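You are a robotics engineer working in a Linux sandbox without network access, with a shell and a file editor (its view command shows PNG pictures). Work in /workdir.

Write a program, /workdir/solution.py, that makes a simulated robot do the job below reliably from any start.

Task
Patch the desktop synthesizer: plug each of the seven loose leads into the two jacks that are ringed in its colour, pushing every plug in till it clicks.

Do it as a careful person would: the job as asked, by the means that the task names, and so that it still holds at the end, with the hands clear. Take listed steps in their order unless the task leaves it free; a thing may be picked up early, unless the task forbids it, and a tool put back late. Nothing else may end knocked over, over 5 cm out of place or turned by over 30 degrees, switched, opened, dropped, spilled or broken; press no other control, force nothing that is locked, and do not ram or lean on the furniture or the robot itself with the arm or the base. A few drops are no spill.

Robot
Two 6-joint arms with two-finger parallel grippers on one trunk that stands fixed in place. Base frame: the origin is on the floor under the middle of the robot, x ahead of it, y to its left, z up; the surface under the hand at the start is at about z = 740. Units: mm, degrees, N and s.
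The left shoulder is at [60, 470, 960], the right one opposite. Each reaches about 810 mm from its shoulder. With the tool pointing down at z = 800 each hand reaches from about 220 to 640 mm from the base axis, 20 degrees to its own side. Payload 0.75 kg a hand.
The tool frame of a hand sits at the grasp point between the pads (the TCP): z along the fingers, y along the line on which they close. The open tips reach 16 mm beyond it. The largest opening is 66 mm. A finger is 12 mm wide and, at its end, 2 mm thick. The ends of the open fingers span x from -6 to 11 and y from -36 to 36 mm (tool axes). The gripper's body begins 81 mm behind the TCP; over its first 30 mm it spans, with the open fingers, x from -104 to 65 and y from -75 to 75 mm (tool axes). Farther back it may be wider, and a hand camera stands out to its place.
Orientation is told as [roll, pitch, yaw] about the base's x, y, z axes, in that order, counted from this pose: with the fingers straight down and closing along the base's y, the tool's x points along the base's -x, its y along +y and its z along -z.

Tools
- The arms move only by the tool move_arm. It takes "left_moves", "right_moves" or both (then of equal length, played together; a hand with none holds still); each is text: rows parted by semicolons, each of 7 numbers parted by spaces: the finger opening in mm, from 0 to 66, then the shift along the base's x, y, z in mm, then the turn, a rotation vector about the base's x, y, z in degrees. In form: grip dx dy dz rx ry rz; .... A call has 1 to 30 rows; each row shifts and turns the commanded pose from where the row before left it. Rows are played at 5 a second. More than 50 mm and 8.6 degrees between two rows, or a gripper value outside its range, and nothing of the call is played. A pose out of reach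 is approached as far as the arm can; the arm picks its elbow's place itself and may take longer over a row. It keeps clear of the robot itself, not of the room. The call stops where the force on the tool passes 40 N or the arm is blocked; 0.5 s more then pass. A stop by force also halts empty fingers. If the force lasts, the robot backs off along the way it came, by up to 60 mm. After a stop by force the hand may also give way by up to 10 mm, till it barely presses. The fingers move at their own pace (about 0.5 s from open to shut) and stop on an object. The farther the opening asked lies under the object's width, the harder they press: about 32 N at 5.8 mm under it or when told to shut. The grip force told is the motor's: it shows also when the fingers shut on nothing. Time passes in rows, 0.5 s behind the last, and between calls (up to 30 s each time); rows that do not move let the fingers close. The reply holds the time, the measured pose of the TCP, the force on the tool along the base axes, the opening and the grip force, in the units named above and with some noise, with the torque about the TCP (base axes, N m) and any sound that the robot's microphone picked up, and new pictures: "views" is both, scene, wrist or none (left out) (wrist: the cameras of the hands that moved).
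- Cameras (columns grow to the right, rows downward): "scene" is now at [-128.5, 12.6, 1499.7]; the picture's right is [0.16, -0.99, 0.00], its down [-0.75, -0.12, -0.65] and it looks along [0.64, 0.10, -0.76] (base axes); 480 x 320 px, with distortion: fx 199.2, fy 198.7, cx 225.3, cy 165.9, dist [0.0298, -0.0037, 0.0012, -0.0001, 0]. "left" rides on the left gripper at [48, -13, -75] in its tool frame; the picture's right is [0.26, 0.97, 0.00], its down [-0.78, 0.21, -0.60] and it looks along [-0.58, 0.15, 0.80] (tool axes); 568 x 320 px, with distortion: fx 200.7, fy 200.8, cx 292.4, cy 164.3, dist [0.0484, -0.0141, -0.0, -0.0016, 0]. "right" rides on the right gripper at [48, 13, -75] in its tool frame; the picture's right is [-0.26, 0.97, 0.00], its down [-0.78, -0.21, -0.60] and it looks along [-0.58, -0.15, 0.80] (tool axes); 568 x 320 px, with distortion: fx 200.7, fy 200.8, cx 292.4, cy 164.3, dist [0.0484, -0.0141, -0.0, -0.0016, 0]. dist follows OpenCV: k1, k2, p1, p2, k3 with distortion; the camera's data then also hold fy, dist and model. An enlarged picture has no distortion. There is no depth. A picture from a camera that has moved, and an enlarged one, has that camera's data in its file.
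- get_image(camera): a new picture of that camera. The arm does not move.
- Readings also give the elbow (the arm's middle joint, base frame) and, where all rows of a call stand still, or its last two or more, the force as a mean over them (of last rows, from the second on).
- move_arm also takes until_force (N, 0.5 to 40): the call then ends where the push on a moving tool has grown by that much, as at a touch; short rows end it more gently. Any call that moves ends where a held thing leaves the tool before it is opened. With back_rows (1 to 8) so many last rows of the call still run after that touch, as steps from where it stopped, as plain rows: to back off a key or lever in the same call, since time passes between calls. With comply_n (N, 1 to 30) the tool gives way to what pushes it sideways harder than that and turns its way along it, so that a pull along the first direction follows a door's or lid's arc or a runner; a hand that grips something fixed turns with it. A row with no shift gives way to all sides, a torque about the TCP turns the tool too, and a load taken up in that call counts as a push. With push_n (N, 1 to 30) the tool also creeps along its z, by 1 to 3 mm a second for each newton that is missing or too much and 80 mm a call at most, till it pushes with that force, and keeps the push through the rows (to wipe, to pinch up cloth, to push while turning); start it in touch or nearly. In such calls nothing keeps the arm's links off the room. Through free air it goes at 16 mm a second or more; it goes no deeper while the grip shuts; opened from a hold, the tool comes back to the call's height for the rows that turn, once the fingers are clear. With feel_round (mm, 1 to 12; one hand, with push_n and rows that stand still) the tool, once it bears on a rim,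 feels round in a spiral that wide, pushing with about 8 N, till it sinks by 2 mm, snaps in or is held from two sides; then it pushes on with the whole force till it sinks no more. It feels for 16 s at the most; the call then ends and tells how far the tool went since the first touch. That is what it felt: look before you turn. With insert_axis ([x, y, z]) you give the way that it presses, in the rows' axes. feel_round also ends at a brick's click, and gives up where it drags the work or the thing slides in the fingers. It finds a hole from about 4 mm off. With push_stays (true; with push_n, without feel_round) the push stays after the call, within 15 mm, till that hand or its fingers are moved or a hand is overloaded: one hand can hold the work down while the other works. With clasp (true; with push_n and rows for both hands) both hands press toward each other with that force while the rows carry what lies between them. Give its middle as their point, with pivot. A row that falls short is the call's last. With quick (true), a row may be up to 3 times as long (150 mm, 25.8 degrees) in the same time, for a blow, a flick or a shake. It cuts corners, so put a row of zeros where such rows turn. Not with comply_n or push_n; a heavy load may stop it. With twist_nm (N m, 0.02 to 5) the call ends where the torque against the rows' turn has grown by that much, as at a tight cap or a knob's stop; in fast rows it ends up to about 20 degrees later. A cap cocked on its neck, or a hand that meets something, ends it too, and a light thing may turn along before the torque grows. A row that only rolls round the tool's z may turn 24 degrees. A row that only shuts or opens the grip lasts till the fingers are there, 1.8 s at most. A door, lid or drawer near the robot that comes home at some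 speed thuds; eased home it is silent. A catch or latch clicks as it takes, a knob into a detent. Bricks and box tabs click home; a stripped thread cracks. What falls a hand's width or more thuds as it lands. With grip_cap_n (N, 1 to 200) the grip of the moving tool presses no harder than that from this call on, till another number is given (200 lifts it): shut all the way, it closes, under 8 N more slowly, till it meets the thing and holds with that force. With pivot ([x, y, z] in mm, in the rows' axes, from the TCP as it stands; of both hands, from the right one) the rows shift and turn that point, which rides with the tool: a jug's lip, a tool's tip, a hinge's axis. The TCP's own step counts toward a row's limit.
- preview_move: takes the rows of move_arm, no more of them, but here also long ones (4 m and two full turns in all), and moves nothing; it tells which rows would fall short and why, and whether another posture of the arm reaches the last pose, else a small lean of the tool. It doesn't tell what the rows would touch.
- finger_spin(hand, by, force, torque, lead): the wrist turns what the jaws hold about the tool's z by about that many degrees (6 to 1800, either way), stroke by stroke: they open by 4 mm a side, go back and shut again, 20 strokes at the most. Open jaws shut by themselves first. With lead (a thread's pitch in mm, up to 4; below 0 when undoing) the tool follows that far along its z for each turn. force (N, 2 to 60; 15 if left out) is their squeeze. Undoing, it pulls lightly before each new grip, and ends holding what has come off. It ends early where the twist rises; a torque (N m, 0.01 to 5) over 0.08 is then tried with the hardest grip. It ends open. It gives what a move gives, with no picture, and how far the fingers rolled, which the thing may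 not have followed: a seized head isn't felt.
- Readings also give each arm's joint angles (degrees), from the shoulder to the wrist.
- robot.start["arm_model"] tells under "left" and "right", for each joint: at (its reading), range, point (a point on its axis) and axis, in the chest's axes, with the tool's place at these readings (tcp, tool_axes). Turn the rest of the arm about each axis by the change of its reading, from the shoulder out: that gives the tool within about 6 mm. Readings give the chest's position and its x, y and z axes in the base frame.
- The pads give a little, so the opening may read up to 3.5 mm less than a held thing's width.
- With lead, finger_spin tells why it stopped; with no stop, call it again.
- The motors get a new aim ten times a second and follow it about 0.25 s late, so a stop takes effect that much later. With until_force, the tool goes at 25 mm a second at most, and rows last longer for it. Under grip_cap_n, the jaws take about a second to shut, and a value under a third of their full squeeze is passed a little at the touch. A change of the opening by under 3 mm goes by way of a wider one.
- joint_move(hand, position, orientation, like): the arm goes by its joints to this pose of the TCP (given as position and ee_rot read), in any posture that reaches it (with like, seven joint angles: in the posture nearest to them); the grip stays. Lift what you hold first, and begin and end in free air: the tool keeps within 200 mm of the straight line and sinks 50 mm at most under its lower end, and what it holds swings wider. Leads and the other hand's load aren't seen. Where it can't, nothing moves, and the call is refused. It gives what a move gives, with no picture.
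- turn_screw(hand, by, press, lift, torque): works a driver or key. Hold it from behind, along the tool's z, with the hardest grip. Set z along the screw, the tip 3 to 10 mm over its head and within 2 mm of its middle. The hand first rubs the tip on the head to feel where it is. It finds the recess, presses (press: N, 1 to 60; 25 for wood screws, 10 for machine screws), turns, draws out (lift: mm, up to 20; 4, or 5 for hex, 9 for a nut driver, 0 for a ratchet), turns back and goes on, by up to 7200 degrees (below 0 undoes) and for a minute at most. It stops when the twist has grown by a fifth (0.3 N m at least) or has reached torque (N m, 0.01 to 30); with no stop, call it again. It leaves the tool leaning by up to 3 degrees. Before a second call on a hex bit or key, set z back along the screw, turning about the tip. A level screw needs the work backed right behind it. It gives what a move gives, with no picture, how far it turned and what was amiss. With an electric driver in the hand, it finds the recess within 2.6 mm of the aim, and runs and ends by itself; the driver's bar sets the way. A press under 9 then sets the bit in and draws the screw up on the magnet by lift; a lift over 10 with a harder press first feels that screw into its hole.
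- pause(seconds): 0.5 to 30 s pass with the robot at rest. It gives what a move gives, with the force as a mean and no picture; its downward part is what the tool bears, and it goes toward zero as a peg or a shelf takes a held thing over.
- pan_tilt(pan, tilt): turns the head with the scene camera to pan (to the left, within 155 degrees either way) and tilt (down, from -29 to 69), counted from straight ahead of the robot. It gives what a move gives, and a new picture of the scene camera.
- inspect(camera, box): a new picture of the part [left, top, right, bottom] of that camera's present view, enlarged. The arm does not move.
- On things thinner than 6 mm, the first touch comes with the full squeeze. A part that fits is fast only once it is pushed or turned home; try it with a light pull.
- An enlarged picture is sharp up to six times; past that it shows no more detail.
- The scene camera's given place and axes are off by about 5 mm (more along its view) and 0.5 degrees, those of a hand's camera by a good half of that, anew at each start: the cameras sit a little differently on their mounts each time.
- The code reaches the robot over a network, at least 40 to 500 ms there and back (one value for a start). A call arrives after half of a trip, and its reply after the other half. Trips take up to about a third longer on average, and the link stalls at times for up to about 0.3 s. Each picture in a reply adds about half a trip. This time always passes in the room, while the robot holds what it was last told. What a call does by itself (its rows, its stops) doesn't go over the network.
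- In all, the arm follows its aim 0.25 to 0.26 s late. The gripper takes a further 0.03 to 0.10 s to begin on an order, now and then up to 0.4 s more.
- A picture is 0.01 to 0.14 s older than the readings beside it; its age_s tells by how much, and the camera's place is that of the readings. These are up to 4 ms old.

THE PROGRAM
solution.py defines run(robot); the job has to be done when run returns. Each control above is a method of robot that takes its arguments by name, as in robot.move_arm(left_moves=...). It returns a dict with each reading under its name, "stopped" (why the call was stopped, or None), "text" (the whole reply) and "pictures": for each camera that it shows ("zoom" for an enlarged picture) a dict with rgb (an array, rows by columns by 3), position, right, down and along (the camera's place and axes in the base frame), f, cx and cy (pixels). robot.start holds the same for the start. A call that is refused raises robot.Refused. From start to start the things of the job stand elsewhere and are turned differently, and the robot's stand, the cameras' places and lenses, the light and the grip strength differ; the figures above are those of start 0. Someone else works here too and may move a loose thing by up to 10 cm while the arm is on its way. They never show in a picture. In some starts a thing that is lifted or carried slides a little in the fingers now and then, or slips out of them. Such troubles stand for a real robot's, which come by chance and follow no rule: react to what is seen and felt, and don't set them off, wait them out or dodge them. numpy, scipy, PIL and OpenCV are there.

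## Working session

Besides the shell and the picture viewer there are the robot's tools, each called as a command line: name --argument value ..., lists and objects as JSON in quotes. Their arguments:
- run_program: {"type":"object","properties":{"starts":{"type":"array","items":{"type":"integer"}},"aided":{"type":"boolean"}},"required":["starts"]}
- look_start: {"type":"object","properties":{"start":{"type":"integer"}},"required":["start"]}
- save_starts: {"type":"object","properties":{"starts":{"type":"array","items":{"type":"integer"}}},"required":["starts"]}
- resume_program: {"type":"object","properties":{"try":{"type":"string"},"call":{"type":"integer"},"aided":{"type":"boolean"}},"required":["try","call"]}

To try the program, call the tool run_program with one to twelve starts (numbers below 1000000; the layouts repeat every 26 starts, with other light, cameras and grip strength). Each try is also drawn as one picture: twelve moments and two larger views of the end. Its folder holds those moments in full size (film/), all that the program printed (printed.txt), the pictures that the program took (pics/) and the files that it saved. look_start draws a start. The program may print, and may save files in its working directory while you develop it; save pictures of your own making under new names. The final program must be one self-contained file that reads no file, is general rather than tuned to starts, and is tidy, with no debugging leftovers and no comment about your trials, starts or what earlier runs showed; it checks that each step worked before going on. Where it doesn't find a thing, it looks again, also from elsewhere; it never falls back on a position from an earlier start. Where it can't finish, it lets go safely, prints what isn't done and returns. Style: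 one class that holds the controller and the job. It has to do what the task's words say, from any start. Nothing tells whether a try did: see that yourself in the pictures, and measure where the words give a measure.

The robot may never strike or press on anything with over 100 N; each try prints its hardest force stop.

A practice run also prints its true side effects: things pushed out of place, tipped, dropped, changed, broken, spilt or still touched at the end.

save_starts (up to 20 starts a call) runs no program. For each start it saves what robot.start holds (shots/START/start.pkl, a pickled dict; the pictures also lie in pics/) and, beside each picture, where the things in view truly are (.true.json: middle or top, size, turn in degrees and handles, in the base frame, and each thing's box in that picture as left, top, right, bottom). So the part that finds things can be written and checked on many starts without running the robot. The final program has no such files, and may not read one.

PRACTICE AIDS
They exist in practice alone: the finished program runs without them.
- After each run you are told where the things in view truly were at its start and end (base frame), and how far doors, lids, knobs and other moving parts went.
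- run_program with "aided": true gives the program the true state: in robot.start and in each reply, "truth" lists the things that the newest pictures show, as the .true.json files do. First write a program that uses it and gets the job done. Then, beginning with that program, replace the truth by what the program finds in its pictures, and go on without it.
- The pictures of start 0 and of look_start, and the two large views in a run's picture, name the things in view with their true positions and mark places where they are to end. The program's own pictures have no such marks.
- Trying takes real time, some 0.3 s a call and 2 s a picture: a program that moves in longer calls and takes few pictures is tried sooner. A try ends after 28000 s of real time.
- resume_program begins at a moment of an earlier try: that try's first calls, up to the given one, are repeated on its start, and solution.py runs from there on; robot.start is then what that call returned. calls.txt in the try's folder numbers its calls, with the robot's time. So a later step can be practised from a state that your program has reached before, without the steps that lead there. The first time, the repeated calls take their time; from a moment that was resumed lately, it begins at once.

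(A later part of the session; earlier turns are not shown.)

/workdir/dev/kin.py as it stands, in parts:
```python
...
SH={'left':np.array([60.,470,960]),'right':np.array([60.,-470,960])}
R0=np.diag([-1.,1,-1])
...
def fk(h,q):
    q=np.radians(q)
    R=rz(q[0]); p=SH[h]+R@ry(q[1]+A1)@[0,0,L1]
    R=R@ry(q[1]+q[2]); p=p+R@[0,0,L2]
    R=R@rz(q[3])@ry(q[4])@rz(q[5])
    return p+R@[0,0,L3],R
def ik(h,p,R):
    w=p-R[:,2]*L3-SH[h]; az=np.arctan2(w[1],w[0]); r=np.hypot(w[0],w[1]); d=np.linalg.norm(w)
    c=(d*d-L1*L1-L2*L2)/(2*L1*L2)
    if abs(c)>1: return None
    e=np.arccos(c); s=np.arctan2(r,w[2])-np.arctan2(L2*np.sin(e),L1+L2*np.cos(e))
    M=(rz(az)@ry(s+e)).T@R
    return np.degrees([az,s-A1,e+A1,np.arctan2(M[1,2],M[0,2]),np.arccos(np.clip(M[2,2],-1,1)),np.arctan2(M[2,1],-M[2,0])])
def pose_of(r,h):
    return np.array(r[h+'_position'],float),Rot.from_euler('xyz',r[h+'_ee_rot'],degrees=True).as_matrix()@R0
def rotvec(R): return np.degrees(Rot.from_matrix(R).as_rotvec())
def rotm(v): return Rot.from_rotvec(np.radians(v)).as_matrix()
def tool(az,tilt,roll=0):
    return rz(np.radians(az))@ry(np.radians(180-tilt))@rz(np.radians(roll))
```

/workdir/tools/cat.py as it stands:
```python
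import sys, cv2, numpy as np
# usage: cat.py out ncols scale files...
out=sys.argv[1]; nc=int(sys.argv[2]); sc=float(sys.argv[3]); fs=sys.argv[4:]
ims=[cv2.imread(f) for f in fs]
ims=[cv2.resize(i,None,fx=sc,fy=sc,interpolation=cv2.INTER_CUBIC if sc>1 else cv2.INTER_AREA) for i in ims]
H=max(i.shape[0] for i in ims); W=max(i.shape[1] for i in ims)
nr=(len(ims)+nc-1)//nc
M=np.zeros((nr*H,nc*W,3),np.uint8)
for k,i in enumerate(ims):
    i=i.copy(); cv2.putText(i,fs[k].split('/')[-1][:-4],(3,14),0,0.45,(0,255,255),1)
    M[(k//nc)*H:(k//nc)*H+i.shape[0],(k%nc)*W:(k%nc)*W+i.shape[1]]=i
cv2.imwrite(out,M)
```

```bash
cd /workdir; cat > dev/pic.py <<'E'
import json, cv2, numpy as np
def load(path):
    path=path.replace('.png','').replace('.json','')
    c=json.load(open(path+'.json')); c={k:(np.array(v) if isinstance(v,list) else v) for k,v in c.items()}
    c['rgb']=cv2.imread(path+'.png')[:,:,::-1].copy(); return c
def camK(c): return np.array([[c['f'],0,c['cx']],[0,c.get('fy',c['f']),c['cy']],[0,0,1.]]), np.array(c.get('dist',np.zeros(5)),float)
def camR(c):
    M=np.array([c['right'],c['down'],c['along']],float).T
    u,_,v=np.linalg.svd(M); return u@v
def rays(c,uv):
    K,D=camK(c); n=cv2.undistortPoints(np.array(uv,float).reshape(-1,1,2),K,D).reshape(-1,2)
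    return np.c_[n,np.ones(len(n))]@camR(c).T
def onplane(c,uv,z):
    d=rays(c,uv); return c['position']+d*((z-c['position'][2])/d[:,2])[:,None]
def project(c,P):
    K,D=camK(c); Q=(np.array(P,float).reshape(-1,3)-c['position'])@camR(c)
    return cv2.projectPoints(Q,np.zeros(3),np.zeros(3),K,D)[0].reshape(-1,2)
E
cat > tmp/an.py <<'E'
import sys; sys.path.insert(0,'dev')
from pic import *
from scipy.optimize import least_squares
from scipy.spatial.transform import Rotation as Rot
np.set_printoptions(precision=2,suppress=True,linewidth=200)
c=load('runs/004_start0/pics/003_zoom')
top=[(153,263),(212,257),(269,252),(327,246),(384,240),(441,235),(498,230),(554,224),(611,219)]
bot=[(157,328),(217,322),(276,316),(336,310),(394,304),(453,298),(511,292),(570,287),(627,281)]
uv=np.array(top+bot)/1.5
g=cv2.cvtColor(c['rgb'],cv2.COLOR_RGB2GRAY).astype(float)
def refine(g,p,r):
    for _ in range(5):
        y,x=np.mgrid[0:g.shape[0],0:g.shape[1]]
        m=np.exp(-((x-p[0])**2+(y-p[1])**2)/(2*r*r)); hi=np.percentile(g[m>0.1],80); w=np.clip(hi*0.8-g,0,None)*(m>0.3)
        p=np.array([(w*x).sum(),(w*y).sum()])/w.sum()
    return p
uv=np.array([refine(g,p,2) for p in uv])
for z in (770,780):
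    P=onplane(c,uv,z); print(z,np.linalg.norm(np.diff(P[:9],axis=0),axis=1),np.linalg.norm(np.diff(P[9:],axis=0),axis=1),np.linalg.norm(P[:9]-P[9:],axis=1))
print(P)
corn=np.array([(85,180),(647,126),(706,313),(88,372)])/1.5
print(onplane(c,corn,775))
# height: front corner edge
a=onplane(c,[np.array((98,421))/1.5,np.array((693,361))/1.5],740); print(a)
for z in (770,775,780): print(z,onplane(c,[np.array((88,372))/1.5,np.array((706,313))/1.5],z))
P=onplane(c,uv,775); o=P.mean(0); ey=P[0]+P[9]-P[8]-P[17]; ey/=np.linalg.norm(ey); ex=np.cross(ey,[0,0,1])
X,Y=np.meshgrid(np.arange(-130,130,.2),np.arange(-50,85,.2))
W=o-X[...,None]*ey-(Y[...,None]-35)*ex
m=project(c,W).reshape(*X.shape,2).astype(np.float32)
cv2.imwrite('tmp/a.png',cv2.remap(c['rgb'],m[...,0],m[...,1],cv2.INTER_CUBIC)[:,:,::-1])
E
python3 tmp/an.py
```

```text
770 [30.68 30.81 30.77 30.78 30.88 30.82 30.9  30.83] [30.79 30.59 30.95 30.76 30.85 30.84 30.9  30.85] [43.14 43.21 43.14 43.19 43.3  43.19 43.27 43.35 43.24]
780 [30.26 30.39 30.35 30.36 30.45 30.4  30.48 30.41] [30.36 30.17 30.52 30.34 30.43 30.42 30.47 30.43] [42.54 42.62 42.54 42.59 42.7  42.6  42.68 42.75 42.65]
[[ 452.23  109.06  780.  ]
 [ 456.09   79.05  780.  ]
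 [ 459.72   48.88  780.  ]
 [ 463.58   18.77  780.  ]
 [ 467.39  -11.35  780.  ]
 [ 471.09  -41.58  780.  ]
 [ 474.9   -71.74  780.  ]
 [ 478.67 -101.98  780.  ]
 [ 482.4  -132.16  780.  ]
 [ 409.98  104.08  780.  ]
 [ 413.77   73.95  780.  ]
 [ 417.45   44.01  780.  ]
 [ 421.28   13.73  780.  ]
 [ 424.99  -16.38  780.  ]
 [ 428.79  -46.57  780.  ]
 [ 432.52  -76.76  780.  ]
 [ 436.21 -107.01  780.  ]
 [ 440.05 -137.19  780.  ]]
[[ 514.38  151.18  775.  ]
 [ 554.62 -159.62  775.  ]
 [ 422.76 -176.78  775.  ]
 [ 385.74  137.29  775.  ]]
[[ 379.78  135.86  740.  ]
 [ 417.65 -174.65  740.  ]]
770 [[ 389.31  138.24  770.  ]
 [ 426.59 -178.01  770.  ]]
775 [[ 385.74  137.29  775.  ]
 [ 422.76 -176.78  775.  ]]
780 [[ 382.17  136.34  780.  ]
 [ 418.93 -175.56  780.  ]]
```

View /workdir/tmp/a.png

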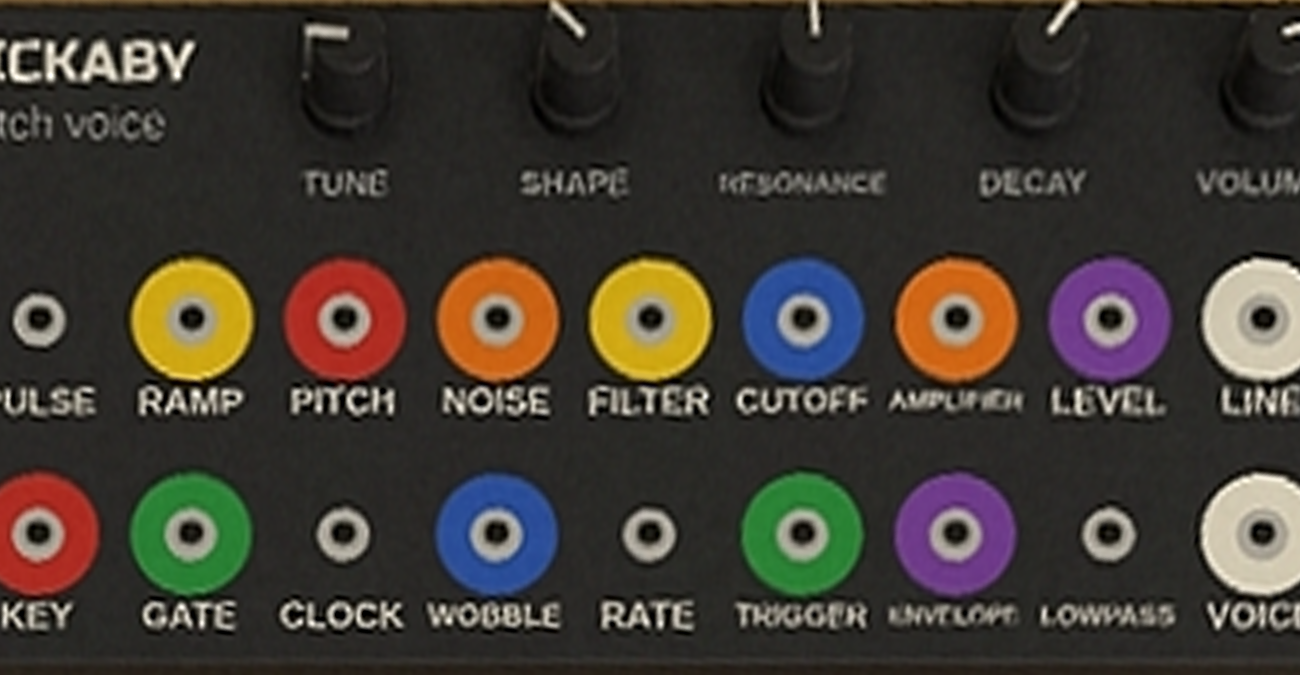

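```bash
cd /workdir; cat > dev/base.py <<'E'
def wrap(a): return (np.asarray(a)+180)%360-180
def ik_near(h,p,R,q):
    a=ik(h,p,R)
    if a is None: return None
    b=a.copy(); b[3]+=180; b[4]*=-1; b[5]+=180
    c=[q+wrap(x-q) for x in (a,b)]
    return min(c,key=lambda x:np.abs(x-q).sum())
class Base:
    LAG=np.array([0.3,0.72,0.38,0.3,0.3,0.2])
    def __init__(s,robot):
        s.robot=robot; s.r=dict(robot.start); s.cmd={}; s.qc={}; s.grip={}; s.log=[]; s.bias={}
        for h in SH:
            s.cmd[h]=pose_of(s.r,h); s.qc[h]=s.q(h); s.grip[h]=66 if s.r[h+'_finger_gap']>60 else (0 if s.r[h+'_grip_force']>5 else s.r[h+'_finger_gap']); s.bias[h]=np.zeros(6)
    def q(s,h):
        j=np.array(s.r[h+'_joint angles'])[[0,1,3,4,5,6]]*([-1,1,1,-1,1,-1] if h=='left' else 1)
        return j
    def pose(s,h): return pose_of(s.r,h)
    def rows(s,h,poses,grip=None):
        if grip is not None: s.grip[h]=grip
        out=[]
        for p,R in poses:
            d=p-s.cmd[h][0]; v=rotvec(R@s.cmd[h][1].T); s.cmd[h]=(p,R)
            q=ik_near(h,p,R,s.qc[h])
            if q is not None: s.qc[h]=q
            out.append('%.1f %.4f %.4f %.4f %.4f %.4f %.4f'%(s.grip[h],*d,*v))
        return out
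    def play(s,h,poses,grip=None,**kw):
        for i in range(0,len(poses),30):
            last=i+30>=len(poses)
            k=dict(kw) if last else {a:b for a,b in kw.items() if a!='views'}
            r=s.robot.move_arm(**{h+'_moves':';'.join(s.rows(h,poses[i:i+30],grip))},**k)
            s.r=r
            s.log.append((h,s.cmd[h],s.qc[h].copy(),{k:v for k,v in r.items() if k!='pictures'}))
            if r['stopped']: print('STOP',r['stopped']); break
        return r
    def line(s,h,p,R=None,mm=30,deg=7):
        p0,Ra=s.cmd[h]; R=Ra if R is None else R; p=np.array(p,float); v=rotvec(R@Ra.T)
        n=max(1,int(np.ceil(max(np.linalg.norm(p-p0)/mm,np.linalg.norm(v)/deg))))
        return [(p0+(p-p0)*k/n,rotm(v*k/n)@Ra) for k in range(1,n+1)]
    def jline(s,h,q,mm=35,deg=7.5):
        q0=s.qc[h]; n=max(1,int(np.abs(q-q0).max()/10))
        while True:
            P=[fk(h,q0+(q-q0)*k/n) for k in range(n+1)]
            if all(np.linalg.norm(a[0]-b[0])<mm and np.linalg.norm(rotvec(a[1]@b[1].T))<deg for a,b in zip(P,P[1:])): return P[1:]
            n+=1
    def settle(s,h,p,R,n=3,**kw):
        qt=ik_near(h,np.array(p,float),R,s.qc[h])
        for i in range(n):
            qm=ik_near(h,*s.pose(h),s.q(h)); e=qt-qm
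            qc=s.qc[h].copy()
            for j in range(6):
                if abs(e[j])>0.06: qc[j]=qt[j]+np.sign(e[j])*s.LAG[j]+s.bias[h][j]
            s.play(h,s.jline(h,qc,mm=10))
            qn=ik_near(h,*s.pose(h),s.q(h))
            for j in range(6):
                if abs(e[j])>0.06: s.bias[h][j]+=0.7*(qt[j]-qn[j])
            print('  settle',(s.pose(h)[0]-p).round(1),(qt-qn).round(2))
    def hold(s,h,grip,n=3,**kw): return s.play(h,[s.cmd[h]]*n,grip,**kw)
    def show(s,h,tag=''):
        r=s.r; print(tag,r['time'],r[h+'_position'],r[h+'_ee_rot'],'F',r[h+'_ft_force'],'g',r[h+'_finger_gap'],r[h+'_grip_force'],s.q(h),r['stopped'],[ (k,v) for k,v in r.items() if 'sound' in k or 'hear' in k])
    def zoom(s,cam,P,w):
        c=s.robot.get_image(camera=cam)['pictures'][cam]
        u,v=project(c,P)[0]; H,W=c['rgb'].shape[:2]; hh=w*H/W
        u=np.clip(u,w,W-w); v=np.clip(v,hh,H-hh)
        return s.robot.inspect(camera=cam,box=[int(u-w),int(v-hh),int(u+w),int(v+hh)])['pictures']['zoom']
    def save(s): pickle.dump(s.log,open('log.pkl','wb'))
E
cat > dev/e2.py <<'E'
def run(robot):
    b=Base(robot); h='left'
    robot.pan_tilt(pan=0,tilt=52)
    b.play('right',b.line('right',[330,-330,1000]))
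    P=np.array([510,245,745.]); R=tool(2,40,180)
    q=ik(h,P+[0,0,80],R); print(q)
    b.play(h,b.line(h,[440,245,950]))
    b.play(h,b.jline(h,ik(h,P+[0,0,160],R)),25); b.show(h)
    T=P-R[:,2]*14+[-6,0,0]
    b.play(h,b.line(h,T+[0,0,40],R),views='both'); b.show(h)
    b.settle(h,T+[0,0,25],R,3)
    b.hold(h,25,1,views='both'); b.show(h)
    b.zoom('scene',P,40)
    b.zoom('left',P,120)
    b.save()
E
cat > mk.sh <<'E'
#!/bin/bash
cd /workdir; cat dev/kin.py dev/pic.py dev/base.py "$@" > solution.py
E
chmod +x mk.sh; ./mk.sh dev/e2.py
```

```text
(no output)
```

run_program --starts '[0]'

```text
start 0: the program ran to its end; ended at 17 s after 13 calls; force stops 0; side effects: none; picture: runs/007_start0/film.png
truly, at the start (base frame, mm): red jack plug middle [489.0, -483.0, 745.0], turned -162.0 degrees; red jack plug middle [479.0, -442.0, 745.0], turned -123.0 degrees; yellow bay lead middle [266.0, 320.0, 727.0]; yellow jack plug middle [347.0, 301.0, 745.0], turned -32.0 degrees; yellow jack plug middle [330.0, 264.0, 745.0], turned 157.0 degrees; green bay lead middle [554.0, -202.0, 743.0]; green jack plug middle [482.0, -256.0, 745.0], turned -172.0 degrees; green jack plug middle [466.0, -219.0, 745.0], turned -166.0 degrees; blue bay lead middle [296.0, -128.0, 744.0]; blue jack plug middle [310.0, -40.0, 745.0], turned 30.0 degrees; blue jack plug middle [347.0, -54.0, 745.0], turned 44.0 degrees; purple bay lead middle [440.0, 190.0, 743.0]; purple jack plug middle [510.0, 245.0, 745.0], turned 2.0 degrees; purple jack plug middle [527.0, 209.0, 745.0], turned 14.0 degrees; orange bay lead middle [300.0, 429.0, 749.0]; orange jack plug middle [386.0, 405.0, 745.0], turned -62.0 degrees
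truly, at the end (base frame, mm): red bay lead middle [565.0, -430.0, 743.0]; red jack plug middle [489.0, -483.0, 745.0], turned -162.0 degrees; red jack plug middle [479.0, -442.0, 745.0], turned -123.0 degrees; yellow bay lead middle [266.0, 320.0, 727.0]; green bay lead middle [554.0, -202.0, 743.0]; green jack plug middle [482.0, -256.0, 745.0], turned -172.0 degrees; blue bay lead middle [296.0, -128.0, 744.0]; blue jack plug middle [347.0, -54.0, 745.0], turned 44.0 degrees; purple bay lead middle [440.0, 190.0, 743.0]; purple jack plug middle [510.0, 245.0, 745.0], turned 2.0 degrees; purple jack plug middle [527.0, 209.0, 745.0], turned 14.0 degrees; orange bay lead middle [300.0, 429.0, 749.0]; orange jack plug middle [367.0, 370.0, 745.0], turned -74.0 degrees; white bay lead middle [485.0, -352.0, 743.0]; white jack plug middle [406.0, -394.0, 745.0], turned -168.0 degrees; white jack plug middle [395.0, -356.0, 745.0], turned -161.0 degrees
[-35.50045397  27.56976794 109.70756368  69.65653463  24.66674587
  81.74795482]
 10.6 [509.4, 248.6, 902.2] [-1.6, 37.9, -177.3] F [5.1, -3.2, -0.4] g 25.2 0.2 [-35.4  18.4 105.2  45.2  34.5 108.2] None []
 12.0 [496.6, 248.7, 801.8] [-1.1, 38.6, -177.4] F [1.7, -0.8, 2.5] g 25.2 0.0 [-36.5  29.6 111.5  73.3  25.3  75.7] None []
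  settle [-5.5  2.5 -2.2] [ 0.26  0.16  0.4   7.57 -0.73 -7.35]
  settle [-3.1 -0.1 -1.9] [ 0.13  0.02  0.2   3.64  0.1  -3.86]
  settle [ 0.3  1.3 -0.3] [-0.16 -0.01  0.06  0.63  0.03 -0.87]
 16.1 [495.4, 246.2, 780.3] [-0.3, 39.8, -178.3] F [0.3, -1.4, 3.0] g 25.2 0.1 [-36.7  32.8 112.5  86.   23.8  63. ] None []
```

```bash
cd /workdir; P=runs/007_start0/pics; ls $P | grep png | tr '\n' ' '; python3 tools/cat.py tmp/a.png 2 1.2 $(ls $P/*.png | sort | tail -n 4); cat runs/007_start0/calls.txt
```

```text
000_left.png 000_right.png 000_scene.png 001_scene.png 006_left.png 006_scene.png 010_left.png 010_scene.png 011_scene.png 012_zoom.png 013_left.png 014_zoom.png 1 1.2 s pan_tilt
2 2.9 s move_arm
3 4.7 s move_arm
4 10.6 s move_arm
5 12.0 s move_arm
6 13.6 s move_arm
7 14.4 s move_arm
8 15.3 s move_arm
9 16.1 s move_arm
10 16.4 s get_image
11 16.6 s inspect
12 16.8 s get_image
13 17.0 s inspect
```

View /workdir/tmp/a.png

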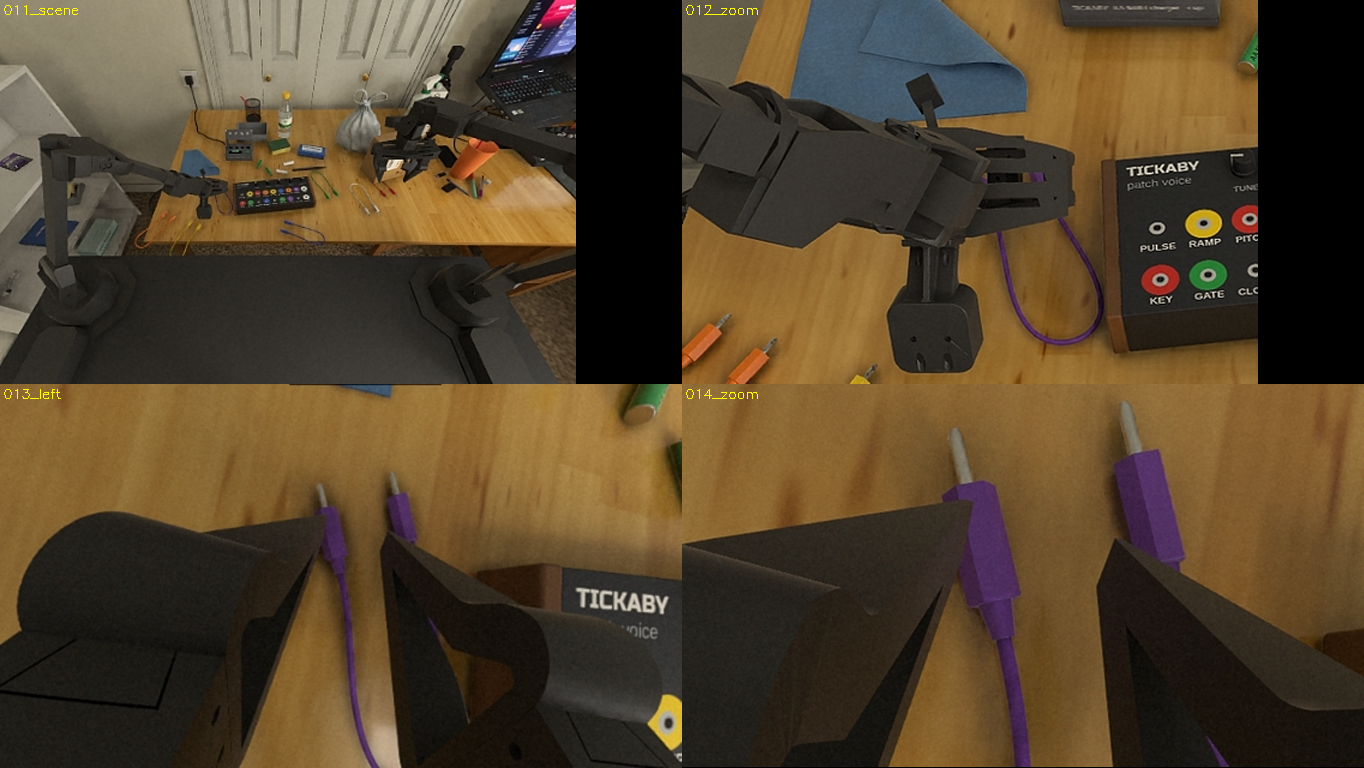

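```bash
cd /workdir; cat > tmp/an.py <<'E'
import sys; sys.path.insert(0,'dev')
from kin import *
np.set_printoptions(precision=2,suppress=True,linewidth=200)
log=pickle.load(open('runs/007_start0/log.pkl','rb'))
for h,(p,R),qc,r in log:
    j=np.array(r[h+'_joint angles'])[[0,1,3,4,5,6]]*([-1,1,1,-1,1,-1] if h=='left' else 1)
    pm,Rm=pose_of(r,h); pf,Rf=fk(h,j)
    print(h,'fkerr',pf-pm,rotvec(Rf@Rm.T),'| cmd-meas',p-pm,rotvec(Rm.T@R),qc-j)
E
python3 tmp/an.py
```

```text
right fkerr [-0.17  0.12 -0.37] [-0.04  0.1   0.11] | cmd-meas [-3.7 -3.1 -2.5] [ 0.1 -0.2 -0.2] [-0.1  -0.92  1.39 -0.2  -0.7  -0.14]
left fkerr [0.25 0.04 0.07] [-0.03 -0.02 -0.08] | cmd-meas [ 2.7  1.4 -4.3] [-0.7  0.3  0.2] [ 0.1   0.9  -0.51  0.48  0.25  0.12]
left fkerr [-0.19  0.63  0.19] [ 0.05 -0.02  0.04] | cmd-meas [ 0.6 -3.6  2.8] [-2.04  2.11  0.52] [-0.1  -0.72  1.59  3.57 -3.14 -2.9 ]
left fkerr [-0.   -0.07  0.25] [ 0.04 -0.06  0.02] | cmd-meas [-1.59 -4.01 -6.08] [-1.48  1.4   0.45] [-0.34  0.8   1.21  8.31 -1.25 -8.19]
left fkerr [ 0.17  0.12 -0.13] [ 0.07 -0.02 -0.01] | cmd-meas [ 0.3  -2.91 -5.67] [-1.46  1.21  0.34] [-0.04  0.84  0.81  7.82 -1.08 -7.55]
left fkerr [-0.27  0.28 -0.12] [ 0.08 -0.03  0.01] | cmd-meas [ 3.36  1.9  -4.79] [-1.15  1.54 -0.53] [ 0.64  0.85  0.79  9.12 -0.78 -9.1 ]
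left fkerr [-0.05 -0.17  0.21] [-0.03 -0.04 -0.02] | cmd-meas [ 2.73  1.86 -4.27] [-0.86  1.64 -0.53] [ 0.44  0.85  0.83  8.66 -0.11 -8.8 ]
left fkerr [-0.3  -0.25 -0.45] [0.08 0.   0.  ] | cmd-meas [ 2.63  1.66 -4.17] [-0.79  1.64 -0.61] [ 0.44  0.75  0.83  8.56 -0.11 -8.8 ]
```

```bash
cd /workdir; cat > tmp/an.py <<'E'
import sys; sys.path.insert(0,'dev')
from pic import *
from kin import *
np.set_printoptions(precision=2,suppress=True,linewidth=200)
c=load('runs/007_start0/pics/014_zoom')
P=onplane(c,[(227.5,36.7),(238,84),(261,180),(269,212)],745); print(P,np.linalg.norm(np.diff(P,axis=0),axis=1))
P=onplane(c,[(369.5,15),(377,56),(400,150)],745); print(P,np.linalg.norm(np.diff(P,axis=0),axis=1))
log=pickle.load(open('runs/007_start0/log.pkl','rb'))
p,R=pose_of(log[-1][3],'left'); print(R.T@(c['position']-p), R.T@camR(c))
for uv in [(241,99),(362,130)]:
    d=R.T@rays(c,[uv])[0]; o=R.T@(c['position']-p); print(o+d*(16-o[2])/d[2])
E
python3 tmp/an.py
```

```text
[[537.51 267.04 745.  ]
 [526.14 261.42 745.  ]
 [503.19 249.6  745.  ]
 [495.56 245.57 745.  ]] [12.68 25.82  8.63]
[[555.22 231.45 745.  ]
 [544.7  226.78 745.  ]
 [521.1  214.46 745.  ]] [11.51 26.62]
[ 47.39 -12.34 -74.86] [[ 0.26 -0.77 -0.58]
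 [ 0.97  0.21  0.15]
 [ 0.   -0.6   0.8 ]]
[ 10.29 -12.45  16.  ]
[10.26 13.06 16.  ]
```

```bash
cd /workdir; cat > dev/e3.py <<'E'
def run(robot):
    b=Base(robot); h='left'
    R=tool(26,40,180); G=np.array([511.9,254,745])
    T=G-R@[4,0,13]
    b.play(h,b.line(h,T+[0,0,22],R,deg=4)); b.settle(h,T+[0,0,20],R,2)
    b.hold(h,25,1,views='wrist'); b.show(h)
    b.settle(h,T+[0,0,8],R,2)
    b.hold(h,25,1,views='wrist'); b.show(h)
    for i in range(5):
        b.play(h,b.line(h,b.cmd[h][0]+[0,0,-3]),views='wrist'); b.show(h)
    b.hold(h,0,3,views='wrist'); b.show(h); print(b.r['text'])
    b.play(h,b.line(h,b.cmd[h][0]+[0,0,80]),views='wrist'); b.show(h)
    b.zoom('left',b.pose(h)[0]+b.pose(h)[1]@[4,0,13],80)
    b.play(h,b.line(h,[420,250,900])); b.show(h)
    q=ik(h,np.array([420,200,900]),tool(-10,50,0)); print(q)
    b.play(h,b.jline(h,q),views='wrist'); b.show(h)
    b.zoom('scene',[420,200,850],60)
    b.play(h,b.line(h,[420,200,1100]),views='wrist'); b.show(h)
    b.zoom('scene',[420,200,950],80)
    b.save()
E
./mk.sh dev/e3.py
```

```text
(no output)
```

resume_program --try "007_start0" --call 9

```text
start 0: the program ran to its end; ended at 42 s after 23 calls; force stops 0; side effects: none; picture: runs/008_start0/film.png
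truly, at the start (base frame, mm): red jack plug middle [489.0, -483.0, 745.0], turned -162.0 degrees; red jack plug middle [479.0, -442.0, 745.0], turned -123.0 degrees; yellow bay lead middle [266.0, 320.0, 727.0]; yellow jack plug middle [347.0, 301.0, 745.0], turned -32.0 degrees; yellow jack plug middle [330.0, 264.0, 745.0], turned 157.0 degrees; green bay lead middle [554.0, -202.0, 743.0]; green jack plug middle [482.0, -256.0, 745.0], turned -172.0 degrees; green jack plug middle [466.0, -219.0, 745.0], turned -166.0 degrees; blue bay lead middle [296.0, -128.0, 744.0]; blue jack plug middle [310.0, -40.0, 745.0], turned 30.0 degrees; blue jack plug middle [347.0, -54.0, 745.0], turned 44.0 degrees; purple bay lead middle [440.0, 190.0, 743.0]; purple jack plug middle [510.0, 245.0, 745.0], turned 2.0 degrees; purple jack plug middle [527.0, 209.0, 745.0], turned 14.0 degrees; orange bay lead middle [300.0, 429.0, 749.0]; orange jack plug middle [386.0, 405.0, 745.0], turned -62.0 degrees
truly, at the end (base frame, mm): red bay lead middle [565.0, -430.0, 743.0]; red jack plug middle [489.0, -483.0, 745.0], turned -162.0 degrees; red jack plug middle [479.0, -442.0, 745.0], turned -123.0 degrees; yellow bay lead middle [266.0, 320.0, 727.0]; yellow jack plug middle [347.0, 301.0, 745.0], turned -32.0 degrees; yellow jack plug middle [330.0, 264.0, 745.0], turned 157.0 degrees; green bay lead middle [554.0, -202.0, 743.0]; green jack plug middle [482.0, -256.0, 745.0], turned -172.0 degrees; blue bay lead middle [296.0, -128.0, 744.0]; blue jack plug middle [310.0, -40.0, 745.0], turned 30.0 degrees; blue jack plug middle [347.0, -54.0, 745.0], turned 44.0 degrees; purple bay lead middle [439.0, 190.0, 743.0]; purple jack plug middle [511.0, 241.0, 745.0],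 turned 0.0 degrees; purple jack plug middle [527.0, 209.0, 745.0], turned 15.0 degrees; orange bay lead middle [300.0, 429.0, 749.0]; orange jack plug middle [386.0, 405.0, 745.0], turned -62.0 degrees
0.0 [-40.2  39.5 100.7  63.3  41.3  63.7] None []
  settle [ 1.1  0.3 -1.3] [-0.1  -0.26  0.13 -0.37  0.12  0.2 ]
  settle [-0.1  1.8  0.4] [-0.07  0.01  0.11  0.47 -0.48 -0.56]
 24.4 [501.7, 250.6, 761.4] [-0.5, 40.0, -154.1] F [5.7, -3.6, -5.1] g 25.2 0.0 [-40.3  40.8 100.5  64.5  41.1  61.9] None []
 25.3 [501.6, 249.8, 761.8] [-0.1, 40.2, -153.7] F [3.8, -2.1, -2.7] g 25.2 0.1 [-40.4  40.7 100.6  64.8  41.1  61.3] None []
 26.2 [502.3, 249.5, 762.2] [0.1, 40.4, -153.5] F [2.0, -0.6, -0.5] g 25.2 0.1 [-40.4  40.7 100.6  65.2  41.   60.9] None []
 27.1 [503.1, 248.9, 762.6] [0.6, 40.6, -153.3] F [1.7, -0.8, 1.5] g 25.2 0.0 [-40.4  40.7 100.6  65.7  40.8  60.4] None []
 28.0 [503.5, 248.4, 762.0] [0.9, 40.6, -153.1] F [0.5, 0.5, 2.5] g 25.2 0.0 [-40.4  40.8 100.6  66.   40.7  59.9] None []
 28.9 [502.9, 248.5, 759.2] [1.0, 40.6, -153.0] F [1.4, -0.1, 3.6] g 25.2 0.1 [-40.4  41.2 100.7  66.5  40.5  59.2] None []
 30.4 [503.8, 248.0, 761.7] [1.1, 41.0, -153.0] F [-1.4, 0.9, 6.9] g 0.0 23.8 [-40.5  40.9 100.6  66.7  40.7  59.1] None []
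time: 30.4
left_position: [503.8, 248.0, 761.7]
left_ee_rot: [1.1, 41.0, -153.0]
left_ft_force: [-1.4, 0.9, 6.9]
left_mean force: [-1.07, 1.11, 6.29]
left_wrist_torque: [0.1, -0.05, -0.04]
left_finger_gap: 0.0
left_grip_force: 23.8
left_joint angles: [40.5, 40.9, 0.0, 100.6, -66.7, 40.7, -59.1]
left_elbow: [243.8, 313.0, 1148.0]
right_position: [332.2, -329.0, 1002.2]
right_ee_rot: [-0.7, 1.1, 0.1]
right_ft_force: [2.9, 1.8, -0.3]
right_mean force: [2.53, 1.8, -0.02]
right_wrist_torque: [0.03, 0.05, -0.09]
right_finger_gap: 66.0
right_grip_force: 0.1
right_joint angles: [27.5, -7.9, 0.0, 110.1, -0.1, 79.1, 27.3]
right_elbow: [76.0, -462.1, 1264.7]
left joints allow a turn about the tool's z of: [110.0, -230.0]
chest position: [-0.1, 0.1, 959.9]
chest axes: [[1.0, 0.0, 0.0001], [0.0, 1.0, 0.0], [-0.0001, 0.0, 1.0]]
head pan, tilt: [-0.1, 52.1]
 31.7 [501.1, 249.3, 826.7] [-0.4, 40.1, -154.0] F [5.1, -4.4, -4.7] g 0.0 24.1 [-40.5  31.8 101.   56.8  45.2  72.5] None []
 33.6 [423.9, 253.4, 892.7] [-0.4, 40.4, -154.1] F [6.4, -4.0, -1.9] g 0.0 23.9 [-47.9  15.3 113.7  52.3  52.1  72.1] None []
[ -49.3057512    10.41512602  125.61928746   87.68631495   29.05528453
 -115.10805717]
 38.7 [423.0, 203.9, 894.5] [1.1, -47.8, -10.4] F [5.1, -5.6, -1.7] g 0.0 24.0 [ -48.3   11.   124.6   82.6   28.3 -109.4] None []
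 41.2 [423.5, 203.1, 1088.1] [1.0, -47.3, -10.1] F [0.5, 0.0, -4.5] g 0.0 24.2 [-48.2  -5.5 103.2  38.   49.2 -55.3] None []
```

```bash
cd /workdir; P=runs/008_start0/pics; ls $P | grep png | tr '\n' ' '; head -8 runs/008_start0/printed.txt | cut -c1-150; python3 tools/cat.py tmp/a.png 3 0.9 $(ls $P/*left.png | sort | head -n 9)
```

```text
011_left.png 011_scene.png 015_left.png 019_left.png 020_left.png 021_left.png 022_left.png 023_left.png 025_left.png 026_left.png 027_left.png 028_left.png 029_zoom.png 032_left.png 034_scene.png 035_zoom.png 036_left.png 037_scene.png 038_zoom.png   settle [-3.2  3.8 -6.7] [ 0.07 -0.75 -0.33 -0.4  -0.42  1.07]
  settle [ 0.4  1.  -2.6] [-0.11 -0.43  0.24  0.11 -0.09 -0.29]
 21.0 [502.2, 250.1, 770.0] [-0.4, 39.8, -154.2] F [-0.3, -0.3, -5.5] g 25.2 0.0 [-40.2  39.5 100.7  63.3  41.3  63.7] None []
  settle [ 1.1  0.3 -1.3] [-0.1  -0.26  0.13 -0.37  0.12  0.2 ]
  settle [-0.1  1.8  0.4] [-0.07  0.01  0.11  0.47 -0.48 -0.56]
 24.4 [501.7, 250.6, 761.4] [-0.5, 40.0, -154.1] F [5.7, -3.6, -5.1] g 25.2 0.0 [-40.3  40.8 100.5  64.5  41.1  61.9] None []
 25.3 [501.6, 249.8, 761.8] [-0.1, 40.2, -153.7] F [3.8, -2.1, -2.7] g 25.2 0.1 [-40.4  40.7 100.6  64.8  41.1  61.3] None []
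 26.2 [502.3, 249.5, 762.2] [0.1, 40.4, -153.5] F [2.0, -0.6, -0.5] g 25.2 0.1 [-40.4  40.7 100.6  65.2  41.   60.9] None []
```

View /workdir/tmp/a.png

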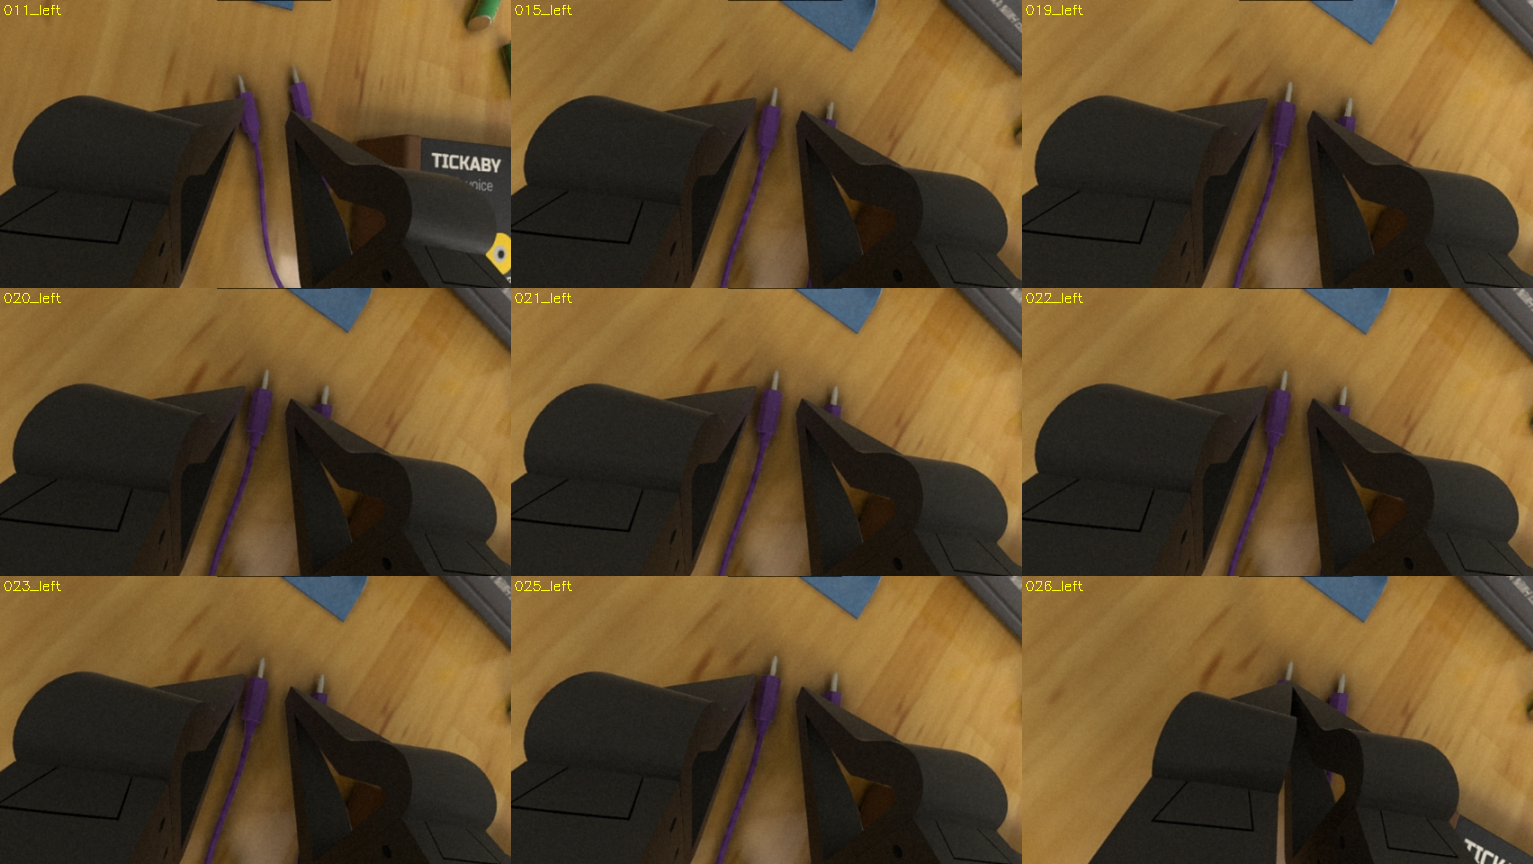

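```bash
cd /workdir; cat > dev/e4.py <<'E'
def run(robot):
    import sys
    np.set_printoptions(precision=2,suppress=True,linewidth=200)
    sys.stdout=open('out.txt','w')
    b=Base(robot); h='left'
    def rep(tag):
        p,R=b.cmd[h]; pm,Rm=b.pose(h); print(tag,b.r['time'],'cmd-meas',p-pm,rotvec(Rm.T@R),b.qc[h]-b.q(h),b.q(h))
    def wig(tag):
        q=b.qc[h].copy(); o=[]
        for sg in (1,-1):
            b.play(h,b.jline(h,q+sg*2.5,mm=15)+[fk(h,q+sg*2.5)]+b.jline(h,q,mm=15)[:0]); b.play(h,b.jline(h,q,mm=15)+[fk(h,q)]*4); o.append(b.q(h)-q)
        print(tag,'bias',(o[0]+o[1])/2,'lag',(o[0]-o[1])/2)
    b.play('right',b.line('right',[330,-330,1000]))
    wig('start')
    qA=ik(h,np.array([420,200,950.]),tool(-10,40,0)); qB=ik(h,np.array([450,250,950.]),tool(20,40,180))
    q0=b.qc[h].copy()
    b.play(h,b.jline(h,qB)); rep('B'); b.hold(h,66,5); rep('B'); wig('B')
    b.play(h,b.jline(h,q0)); rep('0'); wig('0')
    b.play(h,b.jline(h,qA,deg=4,mm=20)); rep('A'); wig('A')
    b.play(h,b.jline(h,q0,deg=4,mm=20)); rep('0'); wig('0')
    for q in (qB,qA,q0):
        p,R=fk(h,q)
        b.r=robot.joint_move(hand=h,position=[float(x) for x in p],orientation=[float(x) for x in Rot.from_matrix(R@R0.T).as_euler('xyz',degrees=True)],like=[float(x) for x in (-q[0],q[1],0,q[2],-q[3],q[4],-q[5])])
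        b.cmd[h]=(p,R); b.qc[h]=q.copy(); rep('J'); wig('J')
    b.save(); sys.stdout.flush()
E
./mk.sh dev/e4.py
```

```text
(no output)
```

run_program --starts '[0]'

```text
start 0: the program ran to its end; ended at 89 s after 41 calls; force stops 0; side effects: none; picture: runs/009_start0/film.png
truly, at the start (base frame, mm): red jack plug middle [489.0, -483.0, 745.0], turned -162.0 degrees; red jack plug middle [479.0, -442.0, 745.0], turned -123.0 degrees; yellow bay lead middle [266.0, 320.0, 727.0]; yellow jack plug middle [347.0, 301.0, 745.0], turned -32.0 degrees; yellow jack plug middle [330.0, 264.0, 745.0], turned 157.0 degrees; green bay lead middle [554.0, -202.0, 743.0]; green jack plug middle [482.0, -256.0, 745.0], turned -172.0 degrees; green jack plug middle [466.0, -219.0, 745.0], turned -166.0 degrees; blue bay lead middle [296.0, -128.0, 744.0]; blue jack plug middle [310.0, -40.0, 745.0], turned 30.0 degrees; blue jack plug middle [347.0, -54.0, 745.0], turned 44.0 degrees; purple bay lead middle [440.0, 190.0, 743.0]; purple jack plug middle [510.0, 245.0, 745.0], turned 2.0 degrees; purple jack plug middle [527.0, 209.0, 745.0], turned 14.0 degrees; orange bay lead middle [300.0, 429.0, 749.0]; orange jack plug middle [386.0, 405.0, 745.0], turned -62.0 degrees
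truly, at the end (base frame, mm): red bay lead middle [565.0, -430.0, 743.0]; red jack plug middle [489.0, -483.0, 745.0], turned -162.0 degrees; red jack plug middle [479.0, -442.0, 745.0], turned -123.0 degrees; yellow bay lead middle [266.0, 320.0, 727.0]; yellow jack plug middle [347.0, 301.0, 745.0], turned -32.0 degrees; yellow jack plug middle [330.0, 264.0, 745.0], turned 157.0 degrees; green bay lead middle [554.0, -202.0, 743.0]; green jack plug middle [482.0, -256.0, 745.0], turned -172.0 degrees; green jack plug middle [466.0, -219.0, 745.0], turned -166.0 degrees; blue bay lead middle [296.0, -128.0, 744.0]; blue jack plug middle [310.0, -40.0, 745.0], turned 30.0 degrees; blue jack plug middle [347.0, -54.0, 745.0], turned 44.0 degrees; purple bay lead middle [440.0, 190.0, 743.0]; purple jack plug middle [510.0, 245.0, 745.0], turned 2.0 degrees; purple jack plug middle [527.0, 209.0, 745.0], turned 14.0 degrees; orange bay lead middle [300.0, 429.0, 749.0]
```

```bash
cd /workdir; cat $(ls -d runs/* | tail -1)/out.txt
```

```text
start bias [-0.15 -0.05  0.35  0.   -0.1  -0.05] lag [ 0.25  0.55  0.45  0.1  -0.1   0.15]
B 14.6 cmd-meas [2.1 2.3 3.2] [-1.99  1.99 -0.43] [ 0.19 -1.34  2.27  2.88 -2.8  -2.51] [-44.6  11.7 105.5  43.9  55.5  91.7]
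B 16.3 cmd-meas [2.1 1.1 3.1] [-2.1   1.89 -0.66] [ 0.19 -1.24  2.07  2.68 -2.8  -2.61] [-44.6  11.6 105.7  44.1  55.5  91.8]
B bias [ 0.21  0.69 -1.47 -2.48  2.55  2.76] lag [ 0.3   0.65  0.4   0.3  -0.05 -0.05]
0 29.8 cmd-meas [-0.19 -3.02  0.15] [ 0.03  0.33 -0.1 ] [-0.1  0.6 -0.8 -0.3  0.4 -0.3] [-51.2  13.   78.8   0.2  89.2 -50.8]
0 bias [-0.05  0.2  -0.05  0.    0.2   0.1 ] lag [ 0.35  1.   -0.25  0.1   0.4   0.3 ]
A 40.6 cmd-meas [2.2 0.6 4.4] [-0.15 -0.6  -0.54] [ 0.12 -0.24 -0.37  0.43  0.28 -0.73] [-46.8   4.5 116.5  43.4  33.4 -67.6]
A bias [ 0.13 -0.51  0.62 -0.93 -0.33  1.13] lag [0.25 0.55 0.25 0.4  0.05 0.  ]
0 51.8 cmd-meas [-0.59 -4.12 -0.65] [0.12 0.32 0.7 ] [-0.3  0.7 -0.8 -0.2  0.2  0.3] [-51.   12.9  78.8   0.1  89.4 -51.4]
0 bias [-0.    0.3  -0.3   0.    0.3  -0.05] lag [0.3  0.5  0.5  0.1  0.1  0.05]
J 61.8 cmd-meas [ 3.2  1.2 12.3] [-0.99  0.99 -0.63] [ 0.39 -1.44 -0.13  0.28 -0.2   0.29] [-44.8  11.8 107.9  46.5  52.9  88.9]
J bias [-0.09  0.99  0.58 -0.18  0.05 -0.04] lag [0.3  0.55 0.35 0.1  0.15 0.35]
J 72.4 cmd-meas [-0.1 -3.5 11.7] [ 1.02 -1.39 -0.48] [-0.28 -1.34 -0.17  0.33 -0.32 -0.43] [-46.4   5.6 116.3  43.5  34.  -67.9]
J bias [-0.07  0.79  0.32 -0.48  0.27  0.18] lag [ 0.25  0.55  0.25  0.05 -0.05  0.15]
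J 82.1 cmd-meas [ 0.21 -3.42  7.85] [ 1.02 -0.68  0.38] [-0.2 -0.3 -1.1 -0.1  0.2  0.1] [-51.1  13.9  79.1  -0.   89.4 -51.2]
J bias [ 0.05  1.05  0.4  -0.15 -0.05  0.2 ] lag [ 0.35  0.85 -0.1   0.05  0.35  0.3 ]
```

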